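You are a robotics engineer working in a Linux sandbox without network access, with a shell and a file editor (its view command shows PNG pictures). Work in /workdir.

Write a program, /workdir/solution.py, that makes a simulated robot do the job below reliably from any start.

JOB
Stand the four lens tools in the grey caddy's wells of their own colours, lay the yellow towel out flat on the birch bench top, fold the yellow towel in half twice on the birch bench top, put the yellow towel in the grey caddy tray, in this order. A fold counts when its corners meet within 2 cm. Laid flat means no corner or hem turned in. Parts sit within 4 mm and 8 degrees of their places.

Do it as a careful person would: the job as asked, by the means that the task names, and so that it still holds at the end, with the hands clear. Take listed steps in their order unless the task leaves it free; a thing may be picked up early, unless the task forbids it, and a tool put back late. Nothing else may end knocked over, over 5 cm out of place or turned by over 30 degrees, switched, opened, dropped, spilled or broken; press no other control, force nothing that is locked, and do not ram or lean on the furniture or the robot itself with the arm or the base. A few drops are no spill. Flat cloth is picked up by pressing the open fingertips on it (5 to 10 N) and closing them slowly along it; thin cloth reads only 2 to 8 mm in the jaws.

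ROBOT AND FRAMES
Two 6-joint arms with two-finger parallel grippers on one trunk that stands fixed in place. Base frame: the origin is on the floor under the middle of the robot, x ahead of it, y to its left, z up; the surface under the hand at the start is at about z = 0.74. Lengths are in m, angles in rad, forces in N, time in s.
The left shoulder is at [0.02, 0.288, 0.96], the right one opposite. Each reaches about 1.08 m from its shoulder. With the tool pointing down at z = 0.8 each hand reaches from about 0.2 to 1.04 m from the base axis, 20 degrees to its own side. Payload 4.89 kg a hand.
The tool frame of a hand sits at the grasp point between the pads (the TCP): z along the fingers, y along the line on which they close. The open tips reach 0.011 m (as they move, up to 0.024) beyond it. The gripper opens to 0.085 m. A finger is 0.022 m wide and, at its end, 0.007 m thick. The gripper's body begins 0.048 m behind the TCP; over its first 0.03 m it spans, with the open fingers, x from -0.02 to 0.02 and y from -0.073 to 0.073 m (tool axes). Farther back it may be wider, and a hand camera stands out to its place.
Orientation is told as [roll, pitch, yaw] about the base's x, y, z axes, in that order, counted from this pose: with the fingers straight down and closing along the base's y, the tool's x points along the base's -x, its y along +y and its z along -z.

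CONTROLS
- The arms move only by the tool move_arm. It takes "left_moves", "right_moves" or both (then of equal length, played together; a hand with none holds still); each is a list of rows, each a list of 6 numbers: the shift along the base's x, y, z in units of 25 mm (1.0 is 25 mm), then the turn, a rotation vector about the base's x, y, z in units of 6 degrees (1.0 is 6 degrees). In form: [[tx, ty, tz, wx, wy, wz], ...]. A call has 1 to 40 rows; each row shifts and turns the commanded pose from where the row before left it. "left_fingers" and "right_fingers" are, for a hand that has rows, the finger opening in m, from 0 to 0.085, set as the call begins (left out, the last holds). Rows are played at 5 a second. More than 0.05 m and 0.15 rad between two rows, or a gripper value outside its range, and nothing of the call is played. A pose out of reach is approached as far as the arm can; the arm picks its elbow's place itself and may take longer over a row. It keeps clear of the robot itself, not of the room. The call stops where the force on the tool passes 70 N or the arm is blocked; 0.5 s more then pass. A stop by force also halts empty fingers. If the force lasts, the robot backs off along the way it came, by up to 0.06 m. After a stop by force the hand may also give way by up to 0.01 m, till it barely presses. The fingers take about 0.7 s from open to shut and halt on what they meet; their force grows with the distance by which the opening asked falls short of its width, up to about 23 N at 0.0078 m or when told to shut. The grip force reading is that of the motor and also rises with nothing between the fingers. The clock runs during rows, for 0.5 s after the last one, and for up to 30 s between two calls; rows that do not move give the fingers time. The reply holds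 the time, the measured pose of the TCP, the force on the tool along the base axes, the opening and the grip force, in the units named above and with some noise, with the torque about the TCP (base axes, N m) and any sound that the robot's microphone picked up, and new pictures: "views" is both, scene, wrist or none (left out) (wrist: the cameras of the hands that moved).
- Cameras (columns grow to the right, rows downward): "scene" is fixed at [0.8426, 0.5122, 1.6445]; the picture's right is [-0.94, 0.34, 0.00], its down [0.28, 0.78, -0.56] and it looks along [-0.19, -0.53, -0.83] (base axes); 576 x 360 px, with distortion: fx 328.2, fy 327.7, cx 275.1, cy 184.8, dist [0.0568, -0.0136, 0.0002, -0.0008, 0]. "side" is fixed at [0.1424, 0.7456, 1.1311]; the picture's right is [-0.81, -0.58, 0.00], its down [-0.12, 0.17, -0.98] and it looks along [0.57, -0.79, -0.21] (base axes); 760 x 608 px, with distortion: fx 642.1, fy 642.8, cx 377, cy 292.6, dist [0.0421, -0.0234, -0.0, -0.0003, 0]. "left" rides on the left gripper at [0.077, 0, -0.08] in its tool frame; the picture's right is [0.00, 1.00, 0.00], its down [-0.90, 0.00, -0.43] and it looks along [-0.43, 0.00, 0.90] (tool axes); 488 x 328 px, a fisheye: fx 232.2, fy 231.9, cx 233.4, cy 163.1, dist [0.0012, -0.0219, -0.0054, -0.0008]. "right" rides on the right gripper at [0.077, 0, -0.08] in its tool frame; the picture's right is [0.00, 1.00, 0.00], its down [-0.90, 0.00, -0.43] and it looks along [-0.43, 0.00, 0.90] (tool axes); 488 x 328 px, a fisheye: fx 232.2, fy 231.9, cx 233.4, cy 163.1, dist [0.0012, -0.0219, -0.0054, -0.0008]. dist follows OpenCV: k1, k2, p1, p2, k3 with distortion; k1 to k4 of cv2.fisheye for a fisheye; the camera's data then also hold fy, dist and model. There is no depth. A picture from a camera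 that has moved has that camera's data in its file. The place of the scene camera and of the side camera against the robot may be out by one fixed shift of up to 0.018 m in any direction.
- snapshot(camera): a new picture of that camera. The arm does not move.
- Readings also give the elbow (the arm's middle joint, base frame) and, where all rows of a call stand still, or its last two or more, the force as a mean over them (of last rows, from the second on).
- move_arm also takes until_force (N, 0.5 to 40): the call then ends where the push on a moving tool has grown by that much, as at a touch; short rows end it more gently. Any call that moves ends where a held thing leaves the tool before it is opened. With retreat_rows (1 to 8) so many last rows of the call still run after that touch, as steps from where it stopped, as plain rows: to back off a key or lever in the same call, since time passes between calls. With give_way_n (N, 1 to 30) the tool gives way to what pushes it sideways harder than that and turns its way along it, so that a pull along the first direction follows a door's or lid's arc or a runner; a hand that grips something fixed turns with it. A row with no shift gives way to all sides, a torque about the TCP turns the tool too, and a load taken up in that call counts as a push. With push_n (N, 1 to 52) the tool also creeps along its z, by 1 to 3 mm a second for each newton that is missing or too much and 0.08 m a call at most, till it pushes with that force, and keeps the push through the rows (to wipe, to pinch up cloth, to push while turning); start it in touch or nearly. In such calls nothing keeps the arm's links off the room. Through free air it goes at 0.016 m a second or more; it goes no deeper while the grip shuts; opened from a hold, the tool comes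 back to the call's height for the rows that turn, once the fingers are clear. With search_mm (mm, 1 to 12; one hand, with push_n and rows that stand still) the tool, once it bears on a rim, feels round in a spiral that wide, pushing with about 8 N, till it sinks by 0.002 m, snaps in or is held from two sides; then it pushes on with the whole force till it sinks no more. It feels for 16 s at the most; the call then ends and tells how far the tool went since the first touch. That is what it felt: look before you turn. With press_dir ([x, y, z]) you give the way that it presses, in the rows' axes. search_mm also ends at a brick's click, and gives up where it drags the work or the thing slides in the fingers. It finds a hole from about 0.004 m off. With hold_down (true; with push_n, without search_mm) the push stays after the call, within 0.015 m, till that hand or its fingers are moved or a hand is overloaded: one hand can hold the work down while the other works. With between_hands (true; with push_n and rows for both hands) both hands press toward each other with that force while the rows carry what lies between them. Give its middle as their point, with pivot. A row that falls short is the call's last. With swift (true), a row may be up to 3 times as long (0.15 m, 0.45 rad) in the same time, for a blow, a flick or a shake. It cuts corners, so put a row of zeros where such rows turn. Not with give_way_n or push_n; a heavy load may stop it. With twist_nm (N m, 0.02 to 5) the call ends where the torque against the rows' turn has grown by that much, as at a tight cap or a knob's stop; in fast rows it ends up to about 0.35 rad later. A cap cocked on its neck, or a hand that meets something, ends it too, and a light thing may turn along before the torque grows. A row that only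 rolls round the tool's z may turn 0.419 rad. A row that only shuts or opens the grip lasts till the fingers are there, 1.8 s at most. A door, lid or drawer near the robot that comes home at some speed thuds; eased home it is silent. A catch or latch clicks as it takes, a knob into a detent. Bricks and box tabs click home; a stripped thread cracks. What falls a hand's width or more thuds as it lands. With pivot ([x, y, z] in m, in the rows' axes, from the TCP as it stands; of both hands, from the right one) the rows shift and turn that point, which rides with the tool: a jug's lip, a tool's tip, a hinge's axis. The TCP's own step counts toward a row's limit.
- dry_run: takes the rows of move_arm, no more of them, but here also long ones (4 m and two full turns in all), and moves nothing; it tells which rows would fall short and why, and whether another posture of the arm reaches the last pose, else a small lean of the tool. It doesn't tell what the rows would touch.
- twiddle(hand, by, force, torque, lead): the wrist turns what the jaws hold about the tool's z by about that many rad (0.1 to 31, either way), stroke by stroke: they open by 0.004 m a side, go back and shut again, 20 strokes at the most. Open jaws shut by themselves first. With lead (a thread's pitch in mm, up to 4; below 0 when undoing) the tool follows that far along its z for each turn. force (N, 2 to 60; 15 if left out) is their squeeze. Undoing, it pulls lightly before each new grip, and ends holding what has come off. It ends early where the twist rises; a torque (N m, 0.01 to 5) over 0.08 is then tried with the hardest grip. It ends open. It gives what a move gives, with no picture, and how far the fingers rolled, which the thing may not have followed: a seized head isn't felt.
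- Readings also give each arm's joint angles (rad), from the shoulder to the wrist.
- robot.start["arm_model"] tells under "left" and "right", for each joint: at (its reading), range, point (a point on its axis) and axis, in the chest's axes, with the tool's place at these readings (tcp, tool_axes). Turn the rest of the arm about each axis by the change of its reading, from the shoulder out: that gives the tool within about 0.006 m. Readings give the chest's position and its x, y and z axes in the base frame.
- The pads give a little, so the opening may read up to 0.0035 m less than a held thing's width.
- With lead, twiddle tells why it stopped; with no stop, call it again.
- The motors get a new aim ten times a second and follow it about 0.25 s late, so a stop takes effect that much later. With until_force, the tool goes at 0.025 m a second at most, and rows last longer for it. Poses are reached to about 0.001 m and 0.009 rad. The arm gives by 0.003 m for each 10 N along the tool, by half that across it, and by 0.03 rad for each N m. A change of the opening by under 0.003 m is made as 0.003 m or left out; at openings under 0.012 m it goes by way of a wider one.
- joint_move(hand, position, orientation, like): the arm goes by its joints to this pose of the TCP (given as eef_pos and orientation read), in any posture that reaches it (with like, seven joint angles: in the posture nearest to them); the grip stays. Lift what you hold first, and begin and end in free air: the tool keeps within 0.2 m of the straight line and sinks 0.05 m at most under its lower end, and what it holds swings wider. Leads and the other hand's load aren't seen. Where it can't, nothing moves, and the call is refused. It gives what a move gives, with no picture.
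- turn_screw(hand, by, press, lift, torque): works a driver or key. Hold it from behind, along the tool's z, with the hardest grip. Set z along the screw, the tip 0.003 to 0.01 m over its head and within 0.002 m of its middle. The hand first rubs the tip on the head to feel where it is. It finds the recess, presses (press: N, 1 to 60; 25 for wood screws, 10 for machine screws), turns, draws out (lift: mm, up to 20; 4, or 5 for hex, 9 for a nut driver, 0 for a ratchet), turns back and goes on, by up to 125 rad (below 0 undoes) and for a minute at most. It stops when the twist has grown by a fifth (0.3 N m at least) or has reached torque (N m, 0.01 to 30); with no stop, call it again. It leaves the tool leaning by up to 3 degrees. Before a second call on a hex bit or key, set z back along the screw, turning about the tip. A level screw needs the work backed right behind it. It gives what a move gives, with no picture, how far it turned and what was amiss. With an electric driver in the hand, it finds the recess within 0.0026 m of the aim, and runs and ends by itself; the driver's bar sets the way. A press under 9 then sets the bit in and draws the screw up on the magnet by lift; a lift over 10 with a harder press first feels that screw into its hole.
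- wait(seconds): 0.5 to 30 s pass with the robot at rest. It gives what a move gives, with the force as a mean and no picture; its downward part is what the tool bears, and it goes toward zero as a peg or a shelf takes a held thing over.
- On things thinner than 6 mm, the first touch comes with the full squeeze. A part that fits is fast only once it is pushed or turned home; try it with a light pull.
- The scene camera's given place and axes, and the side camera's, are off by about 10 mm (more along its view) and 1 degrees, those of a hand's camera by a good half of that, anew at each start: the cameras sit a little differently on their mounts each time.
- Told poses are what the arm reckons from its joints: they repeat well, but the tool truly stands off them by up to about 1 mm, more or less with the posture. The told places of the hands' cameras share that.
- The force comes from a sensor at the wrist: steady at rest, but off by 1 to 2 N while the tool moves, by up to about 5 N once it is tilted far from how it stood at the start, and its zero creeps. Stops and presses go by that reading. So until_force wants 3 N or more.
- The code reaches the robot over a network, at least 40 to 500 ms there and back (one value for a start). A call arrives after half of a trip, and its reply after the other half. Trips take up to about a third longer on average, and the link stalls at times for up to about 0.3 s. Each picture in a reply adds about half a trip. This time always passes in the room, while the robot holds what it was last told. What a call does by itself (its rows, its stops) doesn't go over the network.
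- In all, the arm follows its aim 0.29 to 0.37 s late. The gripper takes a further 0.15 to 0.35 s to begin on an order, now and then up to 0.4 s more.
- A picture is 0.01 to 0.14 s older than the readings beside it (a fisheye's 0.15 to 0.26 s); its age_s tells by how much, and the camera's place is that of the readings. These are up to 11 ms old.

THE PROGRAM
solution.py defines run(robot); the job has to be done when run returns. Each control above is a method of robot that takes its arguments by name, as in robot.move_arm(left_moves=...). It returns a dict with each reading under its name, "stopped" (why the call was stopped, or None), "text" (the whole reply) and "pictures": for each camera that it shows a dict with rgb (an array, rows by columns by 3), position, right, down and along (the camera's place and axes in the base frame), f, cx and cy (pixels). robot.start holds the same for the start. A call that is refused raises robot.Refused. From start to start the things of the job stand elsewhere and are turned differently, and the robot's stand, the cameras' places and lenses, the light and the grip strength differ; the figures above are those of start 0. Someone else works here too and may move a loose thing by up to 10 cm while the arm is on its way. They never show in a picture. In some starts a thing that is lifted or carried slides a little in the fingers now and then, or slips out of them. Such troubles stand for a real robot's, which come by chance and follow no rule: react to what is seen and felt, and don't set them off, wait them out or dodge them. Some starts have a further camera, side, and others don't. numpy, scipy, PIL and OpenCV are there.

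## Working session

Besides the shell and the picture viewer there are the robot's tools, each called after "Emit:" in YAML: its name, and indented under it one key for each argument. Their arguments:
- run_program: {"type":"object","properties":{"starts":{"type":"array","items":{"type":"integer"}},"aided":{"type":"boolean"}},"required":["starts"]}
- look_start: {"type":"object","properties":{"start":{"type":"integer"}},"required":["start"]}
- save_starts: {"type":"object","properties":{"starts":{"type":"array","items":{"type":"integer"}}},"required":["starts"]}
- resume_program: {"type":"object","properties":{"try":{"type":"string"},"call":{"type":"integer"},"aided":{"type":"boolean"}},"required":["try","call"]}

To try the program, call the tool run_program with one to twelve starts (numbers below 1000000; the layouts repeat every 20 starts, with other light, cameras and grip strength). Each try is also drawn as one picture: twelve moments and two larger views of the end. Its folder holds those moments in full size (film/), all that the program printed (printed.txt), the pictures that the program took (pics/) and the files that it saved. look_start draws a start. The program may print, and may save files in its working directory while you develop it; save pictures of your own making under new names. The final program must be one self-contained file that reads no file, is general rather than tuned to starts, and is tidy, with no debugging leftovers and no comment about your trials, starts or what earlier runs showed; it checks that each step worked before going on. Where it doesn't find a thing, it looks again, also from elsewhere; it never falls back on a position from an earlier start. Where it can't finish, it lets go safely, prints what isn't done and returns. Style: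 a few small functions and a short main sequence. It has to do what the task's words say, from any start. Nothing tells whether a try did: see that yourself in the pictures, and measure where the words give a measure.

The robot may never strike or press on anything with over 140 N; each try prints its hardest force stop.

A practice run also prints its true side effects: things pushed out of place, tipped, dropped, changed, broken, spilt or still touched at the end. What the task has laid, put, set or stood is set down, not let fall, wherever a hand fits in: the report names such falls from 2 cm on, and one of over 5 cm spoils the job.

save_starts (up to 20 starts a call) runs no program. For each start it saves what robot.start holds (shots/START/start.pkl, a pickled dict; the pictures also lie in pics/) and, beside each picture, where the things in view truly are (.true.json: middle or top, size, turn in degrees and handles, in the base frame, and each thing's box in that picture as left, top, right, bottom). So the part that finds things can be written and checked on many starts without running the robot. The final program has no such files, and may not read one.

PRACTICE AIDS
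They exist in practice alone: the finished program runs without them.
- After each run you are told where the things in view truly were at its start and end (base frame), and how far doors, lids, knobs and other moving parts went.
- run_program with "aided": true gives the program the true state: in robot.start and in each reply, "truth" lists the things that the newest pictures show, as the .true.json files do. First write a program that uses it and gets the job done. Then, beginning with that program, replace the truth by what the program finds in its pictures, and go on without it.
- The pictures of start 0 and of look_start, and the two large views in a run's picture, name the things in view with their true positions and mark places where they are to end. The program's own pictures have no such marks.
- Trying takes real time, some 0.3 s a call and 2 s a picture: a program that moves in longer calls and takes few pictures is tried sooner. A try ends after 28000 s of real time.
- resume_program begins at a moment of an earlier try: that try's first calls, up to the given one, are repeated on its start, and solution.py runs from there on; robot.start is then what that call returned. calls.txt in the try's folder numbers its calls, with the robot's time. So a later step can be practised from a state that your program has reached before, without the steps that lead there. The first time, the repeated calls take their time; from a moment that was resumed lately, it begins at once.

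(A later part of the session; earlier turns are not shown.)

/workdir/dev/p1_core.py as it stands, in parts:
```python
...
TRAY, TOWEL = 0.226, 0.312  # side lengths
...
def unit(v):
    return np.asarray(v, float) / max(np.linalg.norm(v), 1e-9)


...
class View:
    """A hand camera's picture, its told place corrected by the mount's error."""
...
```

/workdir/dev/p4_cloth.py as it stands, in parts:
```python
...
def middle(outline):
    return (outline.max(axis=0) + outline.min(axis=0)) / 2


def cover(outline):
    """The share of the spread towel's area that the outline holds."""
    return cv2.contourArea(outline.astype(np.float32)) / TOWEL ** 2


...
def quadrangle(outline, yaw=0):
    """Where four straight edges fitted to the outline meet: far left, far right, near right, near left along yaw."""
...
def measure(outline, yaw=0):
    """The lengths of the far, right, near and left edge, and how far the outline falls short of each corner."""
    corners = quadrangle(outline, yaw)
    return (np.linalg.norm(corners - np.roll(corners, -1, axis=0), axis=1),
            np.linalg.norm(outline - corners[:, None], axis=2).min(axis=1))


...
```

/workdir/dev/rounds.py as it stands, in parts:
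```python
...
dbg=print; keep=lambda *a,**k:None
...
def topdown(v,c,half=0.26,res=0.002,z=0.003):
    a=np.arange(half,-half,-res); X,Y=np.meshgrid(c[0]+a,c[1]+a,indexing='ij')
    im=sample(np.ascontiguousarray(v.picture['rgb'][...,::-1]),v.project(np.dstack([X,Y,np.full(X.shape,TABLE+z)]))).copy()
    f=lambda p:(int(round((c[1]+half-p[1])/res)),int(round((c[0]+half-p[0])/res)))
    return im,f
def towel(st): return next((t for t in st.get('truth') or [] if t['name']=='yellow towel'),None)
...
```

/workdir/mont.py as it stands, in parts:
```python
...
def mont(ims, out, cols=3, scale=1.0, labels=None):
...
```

```bash
cd /workdir/dev; cat > tr3.py <<'E'
import sys; A=sys.argv; sys.argv=['x']
exec(open('rounds.py').read().split("def panels")[0])
for r in A[1].split(','):
  for run in sorted(glob.glob('../runs/%s_start*'%r),key=lambda r:int(r.split('start')[-1])):
    try: L=pickle.load(open(run+'/log.pkl','rb'))
    except Exception: continue
    last=None; s=''; n2=0
    I=lambda a:' '.join('%3d'%x for x in (1000*np.asarray(a)).round())
    for e in L:
        if e['tag']=='pic' and towel(e['st']): last=e
        if e['tag']=='fold' and e['stage']==1:
            c=np.array(towel(last['st'])['own_corners']); o=np.argsort(c[:,0]); near=o[:2][np.argsort(c[o[:2],2])]
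            idx=list(near)+[next(j for j in o[2:] if abs(j-i) in (1,3)) for i in near]; n2=0
            if s: print(r,run.split('start')[-1],s); s=''
            c=c[idx]; q=quadrangle(e['outline']); s='F1 near[%s] far[%s]'%(I(c[:2,0]-q[3,0]),I(c[2:,0]-q[0,0]))
        if e['tag']=='fold' and e['stage']==2 and not n2:
            n2=1; c=np.array(towel(last['st'])['own_corners'])[idx]; s+=' F2 x[%s] y[%s]'%(I(c[:,0]-c[2:,0].mean()),I(c[:,1]-c[2:,1].mean()))
        if e['tag']=='fold' and e['stage']==3 and e['outline'] is not None:
            c=np.array(towel(last['st'])['own_corners'])[idx]
            g=max(round(1000*np.linalg.norm(a-b)) for a,b in itertools.combinations(c,2))
            s+=' T[%s] g%2d L%d'%(I(c[:,1]-c[2:,1].mean()),g,1000*measure(e['outline'])[0][0])
    if s: print(r,run.split('start')[-1],s)
E
python3 tr3.py 049,050,053,054,055
```

```text
049 111 F1 near[ -6   1] far[ -5  -1] F2 x[ 10   7  -2   2] y[ -4  -1  -1   1] T[ -6  -1  -1   1] g 8 L160
049 112 F1 near[ -5  -6] far[ -4  -3] F2 x[ 14  14   0   0] y[ -7  -6  -2   2] T[ -3   2  -1   1] g12 L153
049 113 F1 near[ -9   0] far[ -5  -2] F2 x[  5   4   0   1] y[ -9  -8  -2   2] T[-22 -12   2  -2] g23 L161
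049 114 F1 near[ -9  -7] far[  0  -3] F2 x[ -2   3   0  -1] y[ -3   1   0   0] T[-11  -3   2  -2] g13 L156
049 116 F1 near[ -3   0] far[ -4  -1] F2 x[  1   1  -1   1] y[ -4  -1  -1   1] T[-11  -5   4  -4] g14 L157
049 125 F1 near[ -5  -4] far[ -2  -1] F2 x[ -3  -4   0   0] y[ -6  -2  -1   1] T[-12  -5   4  -4] g16 L158
049 126 F1 near[  1   5] far[  0  -6] F2 x[ -6  -5   2  -2] y[  2   3  -2   2] T[-21 -14   1  -1] g23 L160
049 127 F1 near[ -1  -2] far[ -2  -2] F2 x[  3   3   0   0] y[ -6  -3  -1   1] T[ -3   0   3  -3] g 8 L155
049 128 F1 near[ -2  -5] far[  1 -11] F2 x[  2   9   3  -4] y[ -2  -3  -2   2] T[ -8   0   2  -1] g12 L155
050 131 F1 near[ -2  -6] far[ -1  -5] F2 x[ -5  -2   1  -1] y[ -1   0  -2   2] T[-12  -6   1  -1] g16 L161 T[-10  -5   0   0] g13 L154
050 133 F1 near[ -3   1] far[ -1   0] F2 x[  1   1   0   1] y[ -6  -3  -2   2] T[-11  -4   1  -1] g13 L157 T[-10  -2   0   0] g12 L148
050 135 F1 near[ -9  -5] far[ -7  -5] F2 x[ 12  10  -1   1] y[ -4  -1  -1   2] T[ -6   0   0   0] g 7 L161 T[ -6  -1   1  -1] g16 L153
050 140 F1 near[ -2  -6] far[ -1  -2] F2 x[ -3   3   0   0] y[ -3   1  -2   2] T[-10  -3   2  -2] g14 L156 T[ -7  -2   1  -1] g16 L149
050 142 F1 near[ -5  -3] far[ -4  -6] F2 x[ 11   9   2  -1] y[ -6  -4  -2   2] T[ -3   2   5  -4] g11 L154 T[ -1   3   2  -2] g 9 L139
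050 143 F1 near[ -9  -9] far[  1  -1] F2 x[  8   7   1   0] y[ -5  -4  -2   2] T[ -5  -2   2  -3] g 8 L159 T[ -6  -3   2  -2] g 9 L153
050 145 F1 near[ -6   1] far[ -3   0] F2 x[  3  -1  -1   2] y[ -5  -3   0   0] T[-11  -4   2  -2] g14 L159 T[-10  -2  -1   1] g11 L151
050 147 F1 near[  2   1] far[  0  -3] F2 x[  5   5   2  -1] y[ -5  -1  -2   1] T[ -9  -2   1  -1] g10 L160 T[ -4  -2   4  -4] g11 L147
050 150 F1 near[ -2  -1] far[  5  -1] F2 x[ -7  -2   2  -3] y[ -2  -3  -2   2] T[-15  -6   3  -4] g19 L161 T[ -9  -3   2  -2] g12 L152
053 132 F1 near[ -3  -2] far[ -1  -6] F2 x[  4   4   1  -1] y[ -5  -3   1  -1] T[-22 -10  -4   4] g26 L165 T[-17  -9  -3   2] g20 L157
053 134 F1 near[  2  -1] far[  1  -4] F2 x[ -2   3   2  -2] y[ -5  -4  -3   3] T[-10  -3   3  -4] g13 L155 T[ -8   0   2  -2] g11 L149
053 141 F1 near[ -2   0] far[  3  -2] F2 x[ -4  -2   1  -1] y[  1  -1  -2   2] T[-12  -5   3  -3] g15 L156 T[ -9  -3   2  -2] g11 L150
053 144 F1 near[  9   4] far[-10 -10] F2 x[  7   1  -2   2] y[  2  12  14 -14] T[-10  -4   5  -5] g28 L155 T[ -5   0   3  -3] g26 L152
053 146 F1 near[ -5  -1] far[ -6  -6] F2 x[ 15  13   0   1] y[ -5  -2  -3   3] T[ -6  -1   5  -5] g16 L156 T[ -6   1   4  -4] g12 L152
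053 157 F1 near[  1  -2] far[ -4   0] F2 x[  2   4  -2   2] y[ -5   0  -3   3] T[-41 -14   2  -2] g56 L178 T[-32  -7   4  -4] g47 L167
053 162 F1 near[  1   0] far[  3  -6] F2 x[ -4  -2   1  -1] y[ -5  -3  -1   1] T[-36 -27   4  -4] g41 L169 T[-30 -21   6  -6] g37 L165
053 167 F1 near[  0  -1] far[  1  -2] F2 x[ -2   4   1  -1] y[  0   2  -2   1] T[-20  -9  -2   2] g22 L164 T[-11  -5   2  -2] g18 L158
054 170 F1 near[  0  -9] far[ -1  -8] F2 x[ -5   6   3  -3] y[ -4  -3  -1   1] T[-25 -17   3  -3] g28 L168
054 171 F1 near[ -5  -2] far[ -1   1] F2 x[  4   1  -1   1] y[ -2  -1  -2   2] T[-10  -4   0   0] g12 L158 T[ -9  -3   1  -1] g12 L157
054 172 F1 near[ -5  -1] far[ -4  -1] F2 x[ 10   5  -1   1] y[ -5  -1   0   0] T[ -8  -1  -1   1] g12 L157 T[  2   1   1  -1] g 5 L147
054 173 F1 near[ -1   3] far[  1  -1] F2 x[ -6   3   1   0] y[-10  -1  -1   1] T[ -9  -3   1  -1] g12 L159 T[ -7  -1   1  -1] g10 L155
054 174 F1 near[  0   1] far[ -2  -4] F2 x[  3   7   1   0] y[ -3  -3  -2   2] T[ -4   2   1  -1] g 7 L156 T[ -4   1   1  -1] g 8 L152
054 175 F1 near[-11 -10] far[  0  -2] F2 x[ -5   3   0  -1] y[ -2  -2  -2   2] T[-16   0  -1   1] g18 L159 T[ -5   1  -1   1] g11 L150
054 176 F1 near[ -4  -4] far[  2  -5] F2 x[ -4   1   3  -3] y[  3   2  -2   2] T[ -8  -3   3  -3] g12 L160 T[ -5  -2   2  -2] g 9 L155
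054 177 F1 near[ -5   1] far[ -3   2] F2 x[  4   1  -2   2] y[  1   4  -1   1] T[ -5  -2   0   0] g10 L145 T[ -1   4   1  -1] g 7 L138
054 178 F1 near[ -1   0] far[ -3  -4] F2 x[ 11  21   0   0] y[-13  -6  -2   2] T[ -3   3   1  -1] g 7 L159 T[ -5   3   1  -1] g 8 L156
054 179 F1 near[  2  -2] far[  4 -11] F2 x[ -7   2   1  -1] y[ -2  -2  -1   1] T[-22  -4  -1   1] g24 L160 T[-16  -5   1  -1] g18 L151
054 188 F1 near[ -3  -4] far[  2  -9] F2 x[ -2   2   2  -2] y[ -7  -1  -2   2] T[-37  -2   1  -1] g39 L170
054 189 F1 near[-11   5] far[  0  -2]
055 190 F1 near[ -4   2] far[ -5  -3] F2 x[ 13   9  -1   0] y[ -4  -1   0   0] T[-11  -4   6  -6] g17 L157 T[ -7  -2   5  -5] g12 L152
055 190 F1 near[ -5  -1] far[ -6  -3] F2 x[ 17  16  -2   2] y[-17 -10  -1   1] T[ -4   2  -2   2] g 9 L161 T[ -2   1  -1   1] g 9 L155
055 191 F1 near[ -2   2] far[ -4   0] F2 x[ 12  13  -3   4] y[ -2   1  -1   1] T[ -5  -1  -1   1] g 8 L157 T[ -3  -2  -1   1] g 6 L150
055 191 F1 near[ -6   1] far[ -7  -3] F2 x[  8   4  -2   3] y[ -3   0  -2   2] T[ -5  -2  -1   1] g 9 L158 T[ -3  -2  -1   1] g10 L152
055 192 F1 near[  1   6] far[ -4  -2] F2 x[  9   7  -2   1] y[ -1   2   0   0] T[ -3   1   0   0] g 6 L154 T[ -1   4   1  -1] g 5 L140
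055 192 F1 near[  3  -2] far[ -1  -7]
055 194 F1 near[ -4  -1] far[ -6  -5] F2 x[ 16  16  -1   2] y[ -2   0  -1   1] T[ -4   2   1  -1] g 7 L153 T[ -3   4  -1   1] g 6 L150
055 194 F1 near[ -4   7] far[-11 -10] F2 x[  9   5  -3   2] y[ -5   2  -1   1] T[ -2   1   0   0] g 6 L152 T[  3   3   1  -1] g 5 L144
055 195 F1 near[ -4  -5] far[  1  -1] F2 x[  7   9   1   0] y[  3   3  -1   1] T[-24  -3   1  -1] g27 L160 T[-21  -3   1  -1] g23 L157
055 196 F1 near[  0   2] far[ -6  -3] F2 x[ 19  20  -1   2] y[ -7  -3  -2   2] T[ 12  16  -2   2] g18 L160 T[ 10  16  -2   2] g18 L158
055 196 F1 near[  0   4] far[ -3  -6] F2 x[ 18  17   1  -1] y[ -5  -4  -1   1] T[ -2   3   1  -1] g 9 L156 T[ -1   1   0   0] g 8 L150
055 197 F1 near[ -9  -5] far[ -7  -5] F2 x[ 16  13   0   1] y[ -2   2   1  -1] T[ -4  -1   1  -1] g10 L152 T[  1   4   2  -2] g10 L143
055 197 F1 near[ -4  -2] far[ -4  -3] F2 x[ 13  13   0   1] y[ -9  -4  -2   2] T[ -4   2   0   0] g 8 L155 T[  3   3  -1   1] g 8 L147
055 198 F1 near[  2   1] far[ -3   0] F2 x[  4   9   0   0] y[-14  -5  -1   1] T[ -9  -3   4  -4] g16 L157 T[ -7  -3   3  -3] g14 L151
055 199 F1 near[  0  -2] far[ -2  -5] F2 x[ 12  10  -1   0] y[ -2  -1  -1   1] T[-19   1   1  -1] g21 L159 T[-14   0   1  -1] g17 L154
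055 199 F1 near[  0   0] far[ -2  -9] F2 x[  0   6   2  -2] y[ -2   1  -4   4] T[-32   2  -2   2] g35 L167
055 200 F1 near[  3   0] far[  2  -4] F2 x[  4   7  -1   1] y[  5   7   4  -4] T[ -6  -3   0   0] g10 L152
055 200 F1 near[ -4   3] far[ -2   1] F2 x[  2  -1  -2   1] y[ -3   1  -1   1] T[ -6  -4  -1   1] g 9 L154 T[ -6  -4  -1   1] g 9 L150
055 201 F1 near[ -5   6] far[  1   3] F2 x[  2  -6  -1   1] y[ -2   1  -1   1] T[-26  -8   1  -1] g29 L168
```

```bash
cd /workdir/dev; grep "^ROUND" ../runs/055_start193/dbg.txt ../runs/055_start201/dbg.txt | sed 's/0\.\([0-9]\{3\}\)[0-9]/.\1/g' | cut -c12-170; python3 rounds.py 055 193 1.3 7
```

```text
_start193/dbg.txt:ROUND cover 0.26 False [.142, .236, .162, .151] [.026, .001, .032, .005] [.048, .374] {}
_start193/dbg.txt:ROUND cover 0.63 False [.285, .337, .258, .157] [.012, .028, .027, .000] [.048, .374] {}
_start193/dbg.txt:ROUND cover 0.73 False [.313, .195, .299, .283] [.008, .020, .003, .009] [.048, .369] {}
_start193/dbg.txt:ROUND cover 0.97 False [.312, .314, .313, .307] [.003, 0.013, .006, .049] [.048, .369] {}
_start193/dbg.txt:ROUND cover 1.00 False [.309, .312, .317, .311] [.001, .013, .005, .023] [.048, .374] {}
_start193/dbg.txt:ROUND cover 0.24 False [.248, .147, .247, 0.06] [.000, .030, .020, .013] [.048, .369] {}
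_start193/dbg.txt:ROUND cover 0.70 False [.320, .236, 0.253, .249] [.024, .014, .001, .001] [.048, .369] {}
_start193/dbg.txt:ROUND cover 0.80 False [.315, .263, .277, .270] [.006, .019, .004, .001] [.048, .369] {}
_start193/dbg.txt:ROUND cover 1.00 False [.311, .313, .308, .318] [0.004, .013, .003, .014] [.048, .374] {}
_start193/dbg.txt:ROUND cover 1.01 False [.315, .312, .313, .318] [.003, .013, .003, .018] [.048, .369] {}
_start193/dbg.txt:ROUND cover 0.86 False [.316, .268, .310, .278] [.027, .005, .015, .011] [.048, .369] {}
_start193/dbg.txt:ROUND cover 1.01 False [.314, .314, .313, .318] [.025, 0.003, .012, .001] [.048, .374] {}
_start193/dbg.txt:ROUND cover 1.02 False [.316, .312, .314, 0.319] [.024, .002, 0.013, .003] [.048, .369] {}
_start193/dbg.txt:ROUND cover 0.84 False [.321, .271, .296, .262] [.006, .017, .004, .019] [.048, .369] {}
_start193/dbg.txt:ROUND cover 1.01 False [.312, .312, .315, .317] [.004, .012, .002, .017] [.048, .369] {}
_start193/dbg.txt:ROUND cover 1.02 False [.315, .313, .316, .318] [.005, .012, .002, .017] [.048, .369] {}
_start193/dbg.txt:ROUND cover 0.84 False [.321, .287, .290, .256] [.021, .006, .016, .001] [.048, .374] {}
_start193/dbg.txt:ROUND cover 1.01 False [.310, .314, .313, .318] [.014, .002, .010, .004] [.048, .369] {}
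_start193/dbg.txt:ROUND cover 1.02 False [0.315, .314, .316, .316] [.014, .003, .004, .003] [.048, .374] {}
_start201/dbg.txt:ROUND cover 0.25 False [.150, .208, .130, .163] [.014, .008, .011, .022] [.043, .374] {}
_start201/dbg.txt:ROUND cover 0.59 False [0.26, .302, .301, .151] [.010, .003, .039, .005] [.043, .369] {}
_start201/dbg.txt:ROUND cover 0.82 False [.314, .261, .299, .265] [.024, .007, .002, .001] [.043, .369] {}
_start201/dbg.txt:ROUND cover 1.00 False [.311, .312, .313, .314] [.022, 0.004, .004, .004] [.043, .369] {}
_start201/dbg.txt:ROUND cover 1.00 False [.311, .313, .313, .314] [.022, .004, .004, .004] [.043, .374] {}
_start201/dbg.txt:ROUND cover 0.28 False [.118, 0.301, .117, .219] [.011, .037, .003, .013] [.043, .379] {}
_start201/dbg.txt:ROUND cover 0.24 False [.223, .051, .325, .149] [.004, .001, .019, .020] [.043, .369] {}
_start201/dbg.txt:ROUND cover 0.69 False [0.309, 0.224, .259, .267] [.010, .032, 0.006, .004] [.043, .369] {}
_start201/dbg.txt:ROUND cover 0.66 False [.266, .246, .254, .248] [.013, .003, 0.018, .000] [.043, .379] {}
_start201/dbg.txt:ROUND cover 0.70 False [.311, .262, .237, .256] [.014, 0.05, .009, .008] [.043, .379] {}
_start201/dbg.txt:ROUND cover 0.65 False [.194, 0.29, .279, .264] [.008, .001, .029, .005] [.043, .369] {}
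_start201/dbg.txt:ROUND cover 0.56 False [.311, .263, .280, .124] [.029, .017, .011, .004] [.043, .394] {}
_start201/dbg.txt:ROUND cover 0.81 False [.313, .264, .295, .256] [.009, .017, .007, .003] [.048, .369] {}
_start201/dbg.txt:ROUND cover 1.00 False [.310, .313, .315, .312] [.005, .016, .003, 0.004] [.043, .369] {}
_start201/dbg.txt:ROUND cover 1.00 False [.313, .313, .314, .309] [0.004, .014, .003, .003] [.043, .369] {}
_start201/dbg.txt:ROUND cover 0.87 False [.318, .286, .301, .262] [0.003, .006, .004, .002] [.043, .379] {}
_start201/dbg.txt:ROUND cover 1.00 True [.312, .311, .314, .313] [.005, .004, .004, 0.005] [.043, .374] {}
_start201/dbg.txt:ROUND cover 0.26 False [.169, .165, .141, .159] [.002, .009, .005, .004] [.049, .369] {}
_start201/dbg.txt:ROUND cover 0.21 False [.136, .118, .158, .160] [.007, .001, .007, .011] [.044, .374] {}
_start201/dbg.txt:ROUND cover 0.21 False [.134, .123, .215, .139] [.001, .006, .018, .027] [.044, .369] {}
```

View /tmp/a.png

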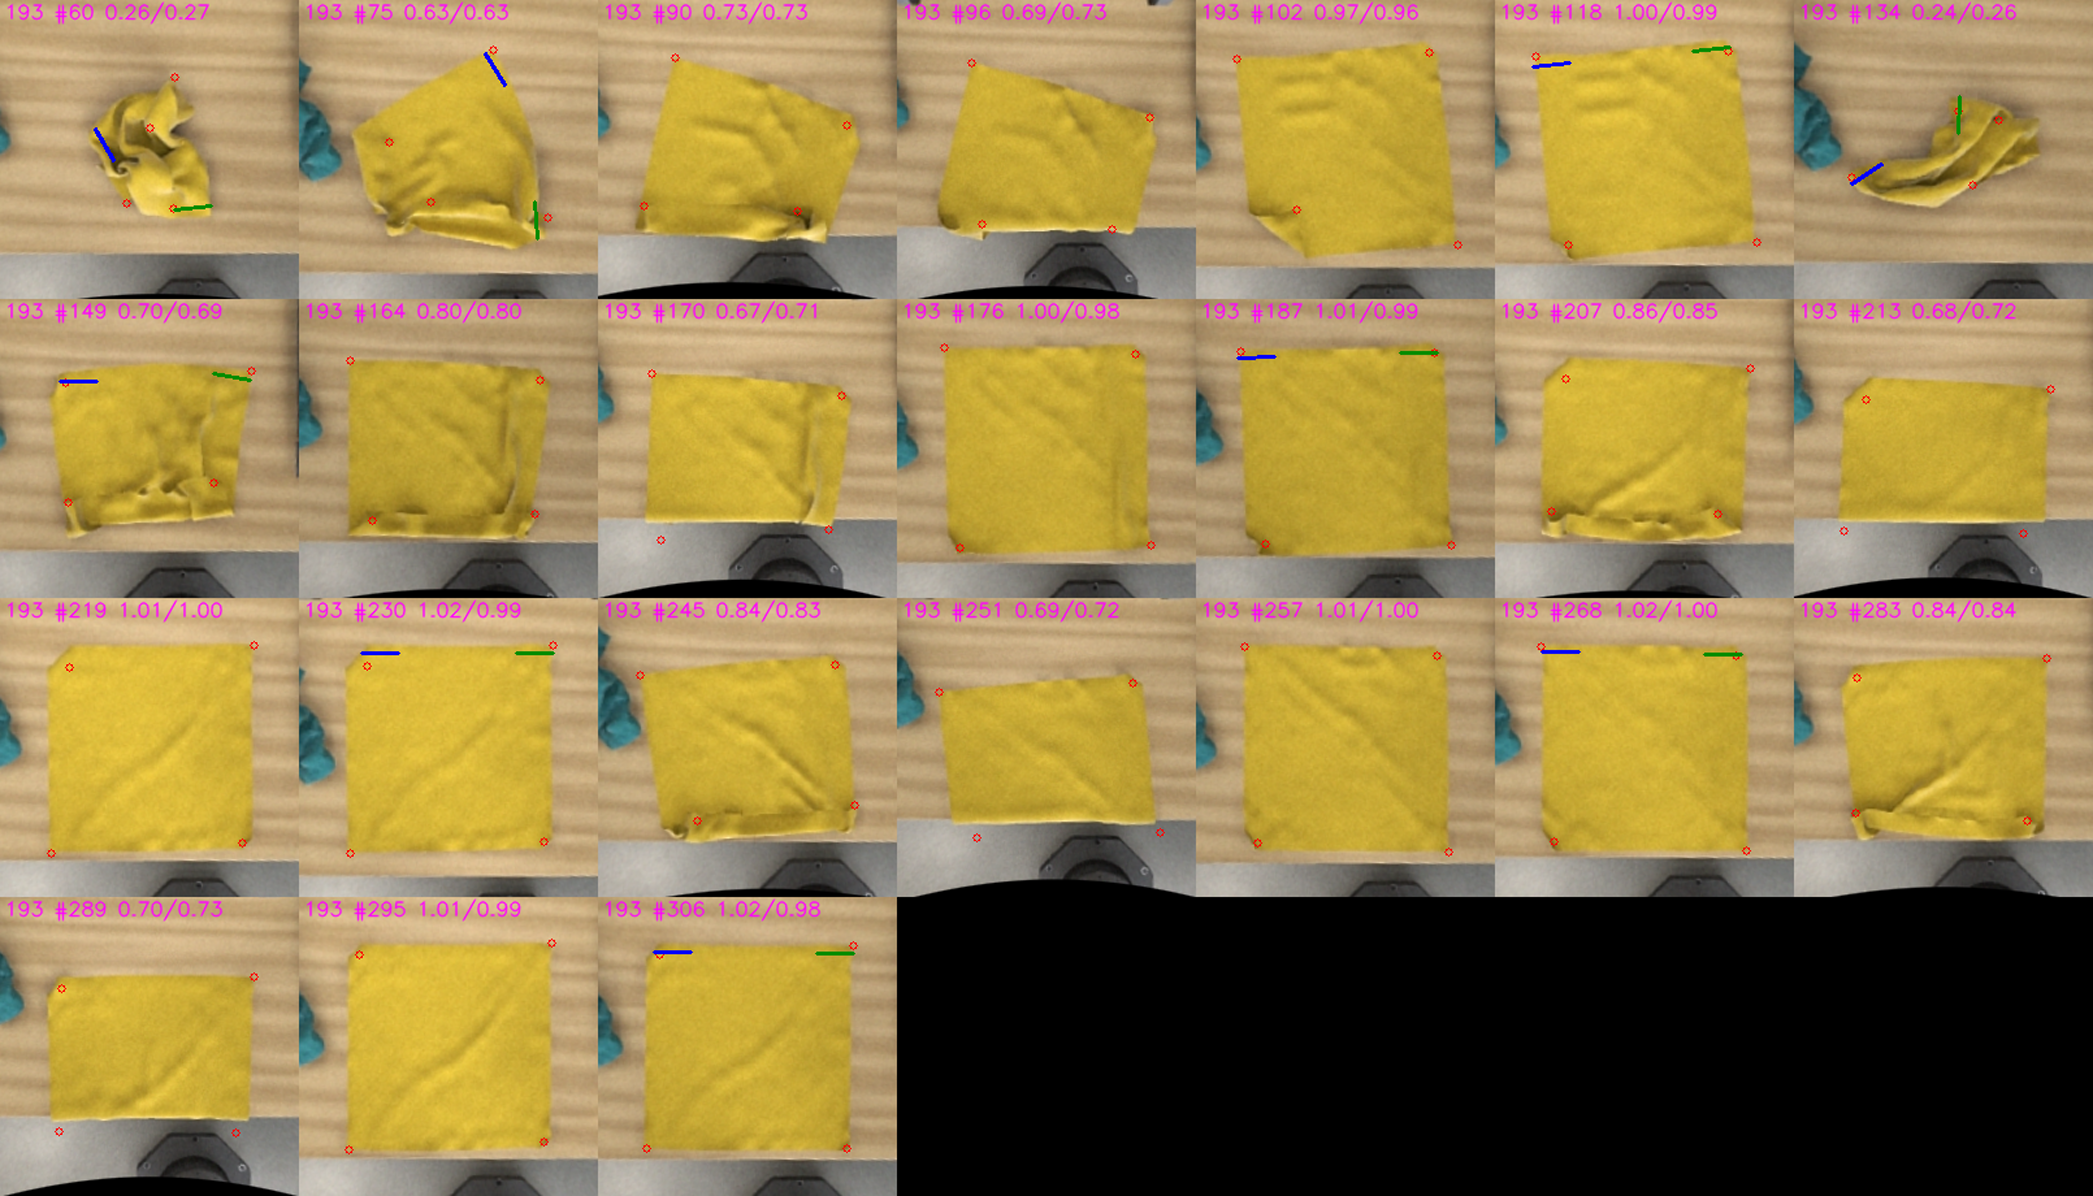

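```bash
cd /workdir/dev; cat > de.py <<'E'
import sys; A=sys.argv; sys.argv=['x']
exec(open('rounds.py').read().split("def panels")[0])
ims=[];lab=[]
for r in A[1].split(','):
  for run in sorted(glob.glob('../runs/%s_start*'%r),key=lambda r:int(r.split('start')[-1])):
    try: L=pickle.load(open(run+'/log.pkl','rb'))
    except Exception: continue
    m=[e for e in L if e['tag']=='mounts']
    if not m: continue
    m=m[0]; last=None; R=[]
    for e in L:
        if e['tag']=='pic' and 'left' in e['st']['pictures']: last=e
        if e['tag']=='round': R.append([e['outline'],last,0])
        if e['tag']=='plan' and R: R[-1][2]+=1+10*len(e['plans'])
    for (o,p,k),(o2,p2,_) in zip(R,R[1:]):
        if k==1 and cover(o)>0.96 and cover(o2)>0.96 and towel(p['st']):
            q,g=quadrangle(o),measure(o)[1]; g2=measure(o2)[1]
            c=np.array(towel(p['st'])['own_corners']); c2=np.array(towel(p2['st'])['own_corners'])
            for i in range(4):
                if g[i]>0.0095:
                    j=np.linalg.norm(c[:,:2]-q[i],axis=1).argmin()
                    d,d2=np.linalg.norm(c[j,:2]-q[i]),np.linalg.norm(c2[j,:2]-quadrangle(o2)[i])
                    t='%s %s g%d>%d d%d>%d z%d>%d'%(run.split('start')[-1],['FL','FR','NR','NL'][i],1000*g[i],1000*g2[i],1000*d,1000*d2,round(1000*(c[j,2]-.74)),round(1000*(c2[j,2]-.74)))
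                    print(t)
                    if g2[i]>0.0105:
                        pair=[]
                        for pp,cc in ((p,c),(p2,c2)):
                            im,f=topdown(View(pp['st']['pictures']['left'],m['mounts']['left']),q[i]+0.025*unit(middle(o)-q[i]),0.045,0.0005); cv2.circle(im,f(cc[j]),2,(0,0,255),1); pair.append(im)
                        ims.append(np.hstack(pair)); lab.append(t)
mont(ims,'/tmp/a.png',5,1.0,lab)
E
python3 de.py 046,049,050,053,054,055
```

```text
93 NR g11>6 d16>8 z14>10
97 FL g11>11 d20>21 z1>1
105 FR g25>27 d45>47 z1>1
105 FL g26>26 d47>48 z1>1
105 FL g23>22 d46>42 z6>8
112 FR g16>16 d22>22 z1>1
112 NR g13>7 d14>5 z13>11
113 NR g11>6 d16>7 z14>12
114 NR g9>8 d7>6 z2>1
114 NL g49>5 d98>1 z11>0
128 NL g9>4 d15>9 z15>14
137 FR g21>23 d36>40 z1>1
137 FL g13>12 d23>23 z1>1
137 NR g24>17 d31>25 z17>15
137 FR g17>19 d25>30 z1>1
137 NL g10>4 d15>5 z12>8
138 FL g20>18 d39>38 z3>2
142 FL g34>35 d66>67 z1>1
145 FR g16>15 d25>24 z1>1
145 NR g11>4 d12>2 z10>10
147 FL g19>23 d35>45 z1>1
139 FR g19>18 d35>36 z1>1
139 NR g17>12 d25>16 z16>21
139 NR g13>13 d17>16 z21>21
139 FR g14>13 d22>21 z1>1
144 FL g14>15 d24>25 z1>1
144 NL g18>19 d37>37 z12>11
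144 FL g13>16 d23>28 z1>1
144 NR g10>5 d5>3 z1>1
144 NL g12>12 d18>19 z16>16
144 NL g15>7 d33>17 z19>13
162 FL g14>13 d22>22 z1>1
173 NR g16>6 d21>10 z23>19
176 FL g10>3 d10>5 z1>1
176 NL g46>36 d106>73 z2>2
177 NL g10>8 d8>8 z1>1
178 FR g35>37 d67>71 z1>1
178 NR g10>13 d8>10 z5>3
178 NR g9>6 d8>4 z1>4
179 NL g22>10 d37>17 z21>23
188 NL g11>7 d10>8 z4>5
189 FR g22>24 d21>23 z2>3
189 NR g11>7 d11>5 z3>1
192 NL g10>8 d10>8 z1>1
193 FR g13>13 d20>20 z1>1
193 NL g49>23 d100>35 z2>20
193 FR g13>13 d21>20 z1>1
193 NL g14>18 d21>35 z19>23
193 FL g25>24 d46>47 z3>3
193 NR g12>13 d17>16 z11>10
193 FR g12>12 d20>21 z1>1
193 NL g17>17 d24>23 z20>22
193 FL g14>14 d23>25 z1>1
193 NR g10>4 d13>4 z11>14
194 NL g10>7 d16>12 z17>15
197 NL g10>10 d10>10 z2>1
198 NR g12>13 d13>14 z9>9
198 NR g14>15 d13>16 z8>11
200 NL g50>3 d102>5 z2>13
201 FL g22>22 d40>39 z1>1
201 FR g16>14 d28>22 z12>23
```

View /tmp/a.png

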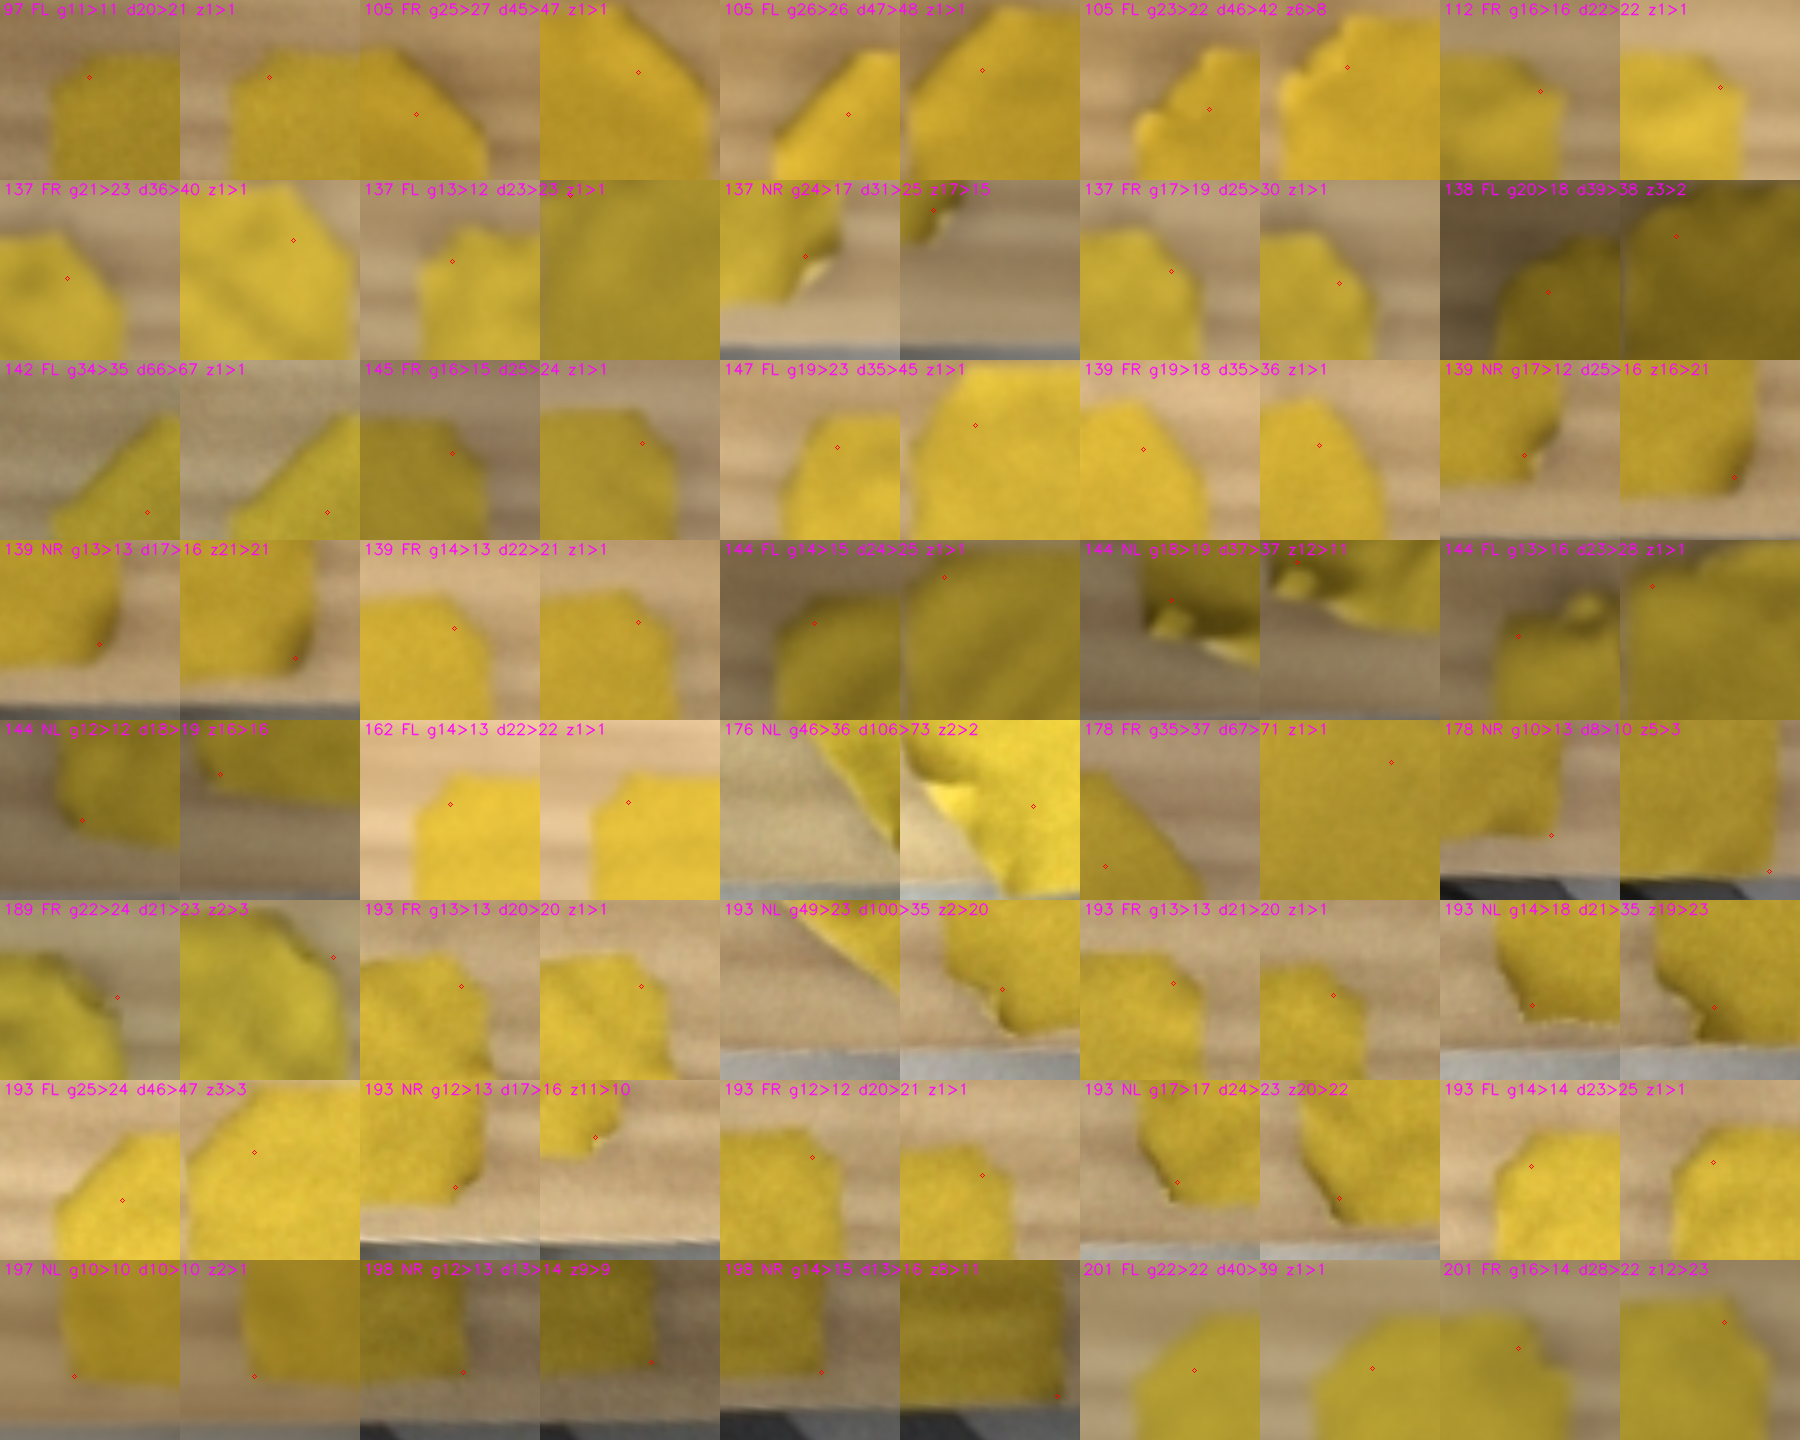

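```bash
cd /workdir/dev; cat > rg.py <<'E'
import sys,re,ast; A=sys.argv; sys.argv=['x']
exec(open('rounds.py').read().split("def panels")[0])
rows=[]
for r in '049,050,053,054,055'.split(','):
  for run in sorted(glob.glob('../runs/%s_start*'%r),key=lambda r:int(r.split('start')[-1])):
    try: L=pickle.load(open(run+'/log.pkl','rb'))
    except Exception: continue
    T=[l for l in open(run+'/dbg.txt') if l.startswith('REPORT far')]
    last=None; n2=0; k=0
    for e in L:
        if e['tag']=='pic' and towel(e['st']): last=e
        if e['tag']=='fold' and e['stage']==1:
            c=np.array(towel(last['st'])['own_corners']); o=np.argsort(c[:,0]); near=o[:2][np.argsort(c[o[:2],2])]
            idx=list(near)+[next(j for j in o[2:] if abs(j-i) in (1,3)) for i in near]; n2=0
            c1=c[idx]; q=quadrangle(e['outline']); o1=e['outline']
        if e['tag']=='fold' and e['stage']==2 and not n2:
            n2=1; c=np.array(towel(last['st'])['own_corners'])[idx]; t=T[k]; k+=1
            n=[float(x) for x in re.findall(r'-?\d+\.\d+',t)]
            far=np.array(n[:4]).reshape(2,2); slid=n[4:6]; gx=n[7]
            ov=1.02 if r>='054' else 1.0
            free=q[0,0]-gx-0.16; end=far[0,0]-0.16+ov*free
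            near_o=o1[np.linalg.norm(o1-q[3],axis=1)<0.05]; far_o=o1[np.linalg.norm(o1-q[0],axis=1)<0.03]
            rows.append(dict(run=r+'_'+run.split('start')[-1],shift=c[:2,0].mean()-c[2:,0].mean(),ov=(ov-1)*free,inset_d=TOWEL-(q[0,0]-gx),inset_m=gx-q[3,0],inset_t=gx-c1[:2,0].mean(),
               e_new=far[0,0]-c[2:,0].mean(),e_old=q[0,0]-c1[2:,0].mean(),slid=slid[0],lay=c[:2,0].mean()-end,slant=q[0,0]-q[1,0],gx=gx,dy=c[:2,1].mean()-c[2:,1].mean(),skew=q[0,1]-q[3,1],y_new=far[0,1]-c[2:,1].mean(),slidy=slid[1]))
pickle.dump(rows,open('/tmp/rows.pkl','wb'))
keys=[k for k in rows[0] if k!='run']
print('run    ',*['%7s'%k for k in keys])
for w in rows: print(w['run'],*['%7.1f'%(1000*w[k]) for k in keys])
X={k:np.array([w[k] for w in rows])*1000 for k in keys}
print('mean   ',*['%7.1f'%X[k].mean() for k in keys]); print('sd     ',*['%7.1f'%X[k].std() for k in keys])
print('corr   ',*['%7.2f'%np.corrcoef(X[k],X['shift']-X['ov'])[0,1] for k in keys])
E
python3 rg.py
```

```text
run       shift      ov inset_d inset_m inset_t   e_new   e_old    slid     lay   slant      gx      dy    skew   y_new   slidy
049_111     8.5     0.0    10.4    16.4    18.9    -1.0     3.0  -125.0    27.9     5.3   509.4    -2.5    -2.1     8.6    -2.3
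049_112    14.0     0.0    11.4    10.4    15.9     7.7     3.5  -118.3    25.7     4.0   556.4    -6.0    -1.2     4.7     1.3
049_113     4.0     0.0     9.4    10.3    15.2     6.1     3.8  -123.7    15.3     3.1   508.7    -8.0    -0.3     3.2     2.3
049_114     1.0     0.0    10.5     5.6    13.4     4.0     1.4  -114.3    15.5    -1.0   558.4    -1.0    -1.0     0.4    -5.3
049_116     1.0     0.0    16.2    19.0    20.6     6.5     2.4  -118.3    18.7    -1.0   507.1    -2.5    -4.7     0.7     1.7
049_125    -3.5     0.0    18.3    16.1    20.6     4.1     1.3  -119.7    18.7    -0.9   456.1    -4.5     0.6     3.0     3.0
049_126    -5.5     0.0    13.4    17.9    15.2     2.1     2.8  -119.7    13.8     3.4   455.2     2.5    -4.3     6.4     6.0
049_127     3.0     0.0     8.9    10.9    12.2     3.1     1.8  -120.7    16.8     0.3   556.7    -4.5    -2.4     3.1    -4.3
049_128     6.0     0.0    14.5    15.5    18.8     1.7     4.9  -123.7    26.8     2.4   555.3    -2.5    -5.6   -10.6     6.7
050_131    -3.5     0.0    12.9     9.6    13.7    -5.8     2.8  -125.7    23.2     4.2   505.7    -0.5    -1.1    12.2     3.0
050_133     0.5     0.0    13.0    14.6    15.5     1.7     0.0  -124.3    19.8     3.2   504.5    -4.0    -3.7     2.7     0.0
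050_135    11.5     0.0     6.6     7.4    14.3     6.5     5.7  -119.7    19.6     6.4   508.3    -3.0     0.8     4.0     3.7
050_140     0.0     0.0    12.5     9.4    13.6     3.1     1.6  -116.0    17.4    -0.1   507.6    -1.0     0.9     2.0    -4.3
050_142     9.5     0.0     7.1     8.8    12.7     6.8     4.6  -123.3    17.8     5.1   458.7    -4.5    -3.9     1.4     0.0
050_143     7.0     0.0    13.6     8.4    17.0     4.3     0.5  -122.7    24.3    -2.8   508.0    -4.5    -0.9     1.6     0.0
050_145     0.5     0.0    14.0    17.3    19.3    -1.0     1.3  -127.3    23.5    -1.0   457.8    -4.0    -1.0     3.3     1.3
050_147     4.5     0.0    13.0    19.4    18.3     4.3     1.3  -122.0    21.2     0.7   557.8    -2.5    -3.0     2.7     0.0
050_150    -4.0     0.0    17.2    16.8    18.1    -5.7    -1.5  -122.7    26.9    -3.7   456.6    -2.5    -0.0     4.2    19.7
053_132     4.0     0.0    11.0     9.7    12.2     4.3     3.1  -120.3    18.7    -0.2   558.7    -3.5    -2.9     0.7    -3.0
053_134     0.5     0.0    14.9    18.9    18.3     2.9     1.4  -122.0    20.5     2.6   555.8    -4.0    -4.7     4.1     0.0
053_141    -3.0     0.0    12.6    14.9    15.9    -7.0    -0.2  -121.3    24.6     3.5   554.9     0.0     1.1    14.3     2.3
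053_144     4.0     0.0    15.4    18.3    11.5     9.9     9.6  -119.7    17.5    -0.2   505.0     7.0    -6.1     0.5     2.3
053_146    13.5     0.0     7.9    13.0    15.9     9.8     6.0  -119.7    19.6     1.9   458.9    -3.5    -4.1     2.8     3.7
053_157     3.0     0.0    13.6    13.7    14.2     2.1     2.1  -113.0    22.5     4.6   552.7    -2.5    -1.2    10.7     3.7
053_162    -3.0     0.0    16.5    19.4    18.7    -0.3     1.2  -122.0    21.8     0.5   455.2    -3.5    -2.5     2.9     7.3
053_167     1.0     0.0    11.7    11.1    11.5     0.7     0.8  -116.7    20.0     1.8   557.0     1.5    -2.8     7.7     0.0
054_170     0.5     2.8     9.7     8.9    13.0    -0.2     4.3  -116.0    15.5     4.3   459.5    -3.5    -6.5     1.8    11.3
054_171     2.5     2.8    10.7     7.1    11.0     2.5    -0.2  -120.3    15.9     2.3   506.5    -1.0    -4.7     2.3    -2.3
054_172     7.5     2.8    11.2    11.7    14.7     3.9     2.0  -122.7    20.0    -0.3   556.7    -3.0    -2.8    -1.3    -3.7
054_173    -2.0     2.8    11.9    11.1    10.5     3.8    -0.4  -115.3    11.3    -0.6   507.5    -5.5    -3.7     2.9    -7.3
054_174     4.5     2.8     9.8    16.4    16.3   -11.1     3.0  -120.7    30.6     3.6   557.8    -2.5    -0.7    21.8     1.3
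054_175    -0.5     2.8     9.9     1.6    12.0    -9.9     0.6  -119.0    24.5     3.8   506.5    -1.5    -2.8    17.5    -1.7
054_176    -1.5     2.8    12.3    11.1    14.7    -1.3     1.9  -119.7    17.4     0.0   505.7     2.5     6.8     5.3    -3.0
054_177     2.5     2.7    15.4    16.9    18.7    -0.6     0.9  -128.0    23.7    -1.2   555.7     2.5    -1.6     6.5    -1.3
054_178    16.0     2.9     8.1    10.1    10.4     4.5     3.3  -133.3    24.7     2.4   407.9    -9.5    -5.5    -0.8    15.7
054_179    -2.5     2.7    16.7    16.6    16.5    -4.5     3.3  -127.3    24.0    -1.2   505.5    -2.0    -2.1    -0.1     4.7
054_188     0.0     2.7    14.6    11.6    15.3     5.5     3.7  -123.7    14.3    -3.9   556.8    -3.5    -1.1   -30.4     1.7
055_190    11.5     2.8    12.9    16.0    17.3     5.6     4.4  -121.3    24.1    -1.7   458.3    -2.5     1.4     4.9     0.7
055_190    16.5     2.8    11.6    15.1    18.3     7.7     4.2  -125.0    25.6     0.7   458.3   -13.5    -0.4     2.8     8.3
055_191    12.0     2.8    11.9    14.6    14.8     2.1     1.9  -130.3    27.0     3.1   505.8    -0.5    -0.2     3.9     7.7
055_191     5.5     2.9     9.0     9.7    12.3     0.9     4.7  -115.3    18.8     7.3   505.8    -1.5    -0.8     7.1    -2.3
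055_192     8.5     2.8    12.5    20.0    16.9     3.0     2.9  -121.3    23.2    -0.3   556.4     0.5     7.1     7.3     2.3
055_194    15.5     2.8    12.7    18.2    20.3     8.9     5.6  -123.7    24.5     0.3   555.8    -1.0    -1.2     3.9     7.3
055_194     7.5     2.9     6.8    18.4    17.3    -1.9    10.4  -117.3    21.3     7.2   555.8    -1.5    -2.1     7.6    -1.7
055_195     8.5     2.8    13.8    12.2    17.0     2.9    -0.3  -121.3    24.6    -1.2   507.5     3.0     3.6     3.1     2.3
055_196    20.0     2.8    10.9    21.5    20.4    14.7     5.0  -114.3    21.4     2.8   507.4    -5.0     1.5     4.5     0.0
055_196    17.5     2.8    11.5    18.9    16.4    14.3     4.4  -113.7    19.9    -0.7   507.4    -4.5    -1.5    -0.8     0.7
055_197    14.0     2.8    12.2    10.7    18.1     9.8     6.0  -119.7    21.6     1.4   556.1     0.0    -2.9     4.3     3.0
055_197    12.5     2.8    14.2    14.4    17.1     7.5     3.5  -122.0    24.4    -0.9   556.1    -6.5    -1.3     3.1    -3.0
055_198     6.5     2.8    13.3    14.1    12.9    -2.2     1.6  -118.3    27.2    -0.8   406.4   -10.0     2.1    11.2     0.7
055_199    11.5     2.8    11.4    13.0    13.7     8.4     3.8  -118.3    19.7     0.4   508.7    -1.5     0.3     3.1    -1.7
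055_199     3.0     2.9     5.1    11.6    11.7    -3.4     5.1  -122.0    16.5     9.9   508.7    -0.5    -3.2    11.0    -7.3
055_200     5.5     2.8    14.0    17.9    16.9    -1.0     1.3  -115.3    25.8     0.5   505.4     6.0     0.3    14.4    -2.3
055_200     1.0     2.7    14.7    17.6    17.9     1.5     0.2  -120.7    19.5    -1.3   505.4    -1.0    -0.0     1.4     2.3
055_201    -2.0     2.7    15.9    14.8    14.5    -0.6    -1.9  -123.7    19.8    -3.7   555.0    -0.5    -1.1    -0.3     0.0
mean        5.0     1.5    12.2    13.7    15.6     2.6     2.7  -120.9    21.2     1.4   512.2    -2.4    -1.4     3.9     1.5
sd          6.3     1.4     2.8     4.2     2.8     5.2     2.4     4.1     4.1     2.9    40.8     3.5     2.7     6.9     4.9
corr       0.98    0.11   -0.40    0.08    0.18    0.69    0.51   -0.02    0.32    0.16   -0.01   -0.34    0.04   -0.05    0.10
```

```bash
cd /workdir/dev; python3 - <<'E'
import pickle,numpy as np,itertools
rows=pickle.load(open('/tmp/rows.pkl','rb'))
X={k:np.array([w[k] for w in rows])*1000 for k in rows[0] if k!='run'}
y=X['shift']-X['ov']
ts=X['slid']-(X['e_new']-X['e_old']); print('true slid',ts.mean(),ts.std(),np.corrcoef(ts,X['slid'])[0,1])
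print('y',y.mean(),y.std())
K=['inset_d','inset_m','slid','slidy','slant','skew']
for n in (1,2,3):
  res=[]
  for ks in itertools.combinations(K,n):
    A=np.c_[np.ones(len(y)),np.array([X[k]-X[k].mean() for k in ks]).T]; b=np.linalg.lstsq(A,y,rcond=None)[0]; r=y-A@b
    res.append((r.std(),ks,b.round(2),r.max(),r.min()))
  for r in sorted(res,key=lambda r:r[0])[:3]: print(r)
E
```

```text
true slid -120.77159767246808 5.777032008260495 0.5760661950892467
y 3.54971836119234 6.015816793941526
(np.float64(5.509905596959419), ('inset_d',), array([ 3.55, -0.86]), np.float64(12.544081139369336), np.float64(-9.65613821279673))
(np.float64(5.93751354152511), ('slant',), array([3.55, 0.33]), np.float64(13.15733231519594), np.float64(-9.71838746781311))
(np.float64(5.986588435010237), ('slidy',), array([3.55, 0.12]), np.float64(13.806592956150766), np.float64(-9.739647841896598))
(np.float64(5.188721722852747), ('inset_d', 'inset_m'), array([ 3.55, -1.22,  0.5 ]), np.float64(11.17978992770366), np.float64(-11.16406200435311))
(np.float64(5.3747237737373945), ('inset_d', 'slidy'), array([ 3.55, -0.97,  0.25]), np.float64(12.782549706888446), np.float64(-10.848694113480864))
(np.float64(5.416179925917235), ('inset_d', 'slant'), array([ 3.55, -1.22, -0.49]), np.float64(12.789469521583523), np.float64(-9.623542555849156))
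(np.float64(4.997621256412883), ('inset_d', 'inset_m', 'slant'), array([ 3.55, -1.78,  0.58, -0.69]), np.float64(12.837899603605944), np.float64(-9.042179028104574))
(np.float64(5.089800888179483), ('inset_d', 'inset_m', 'slidy'), array([ 3.55, -1.29,  0.47,  0.21]), np.float64(11.059921448487188), np.float64(-10.478705463711108))
(np.float64(5.171106177534072), ('inset_d', 'inset_m', 'skew'), array([ 3.55, -1.24,  0.5 ,  0.16]), np.float64(11.103600197307083), np.float64(-10.988472866584516))
```

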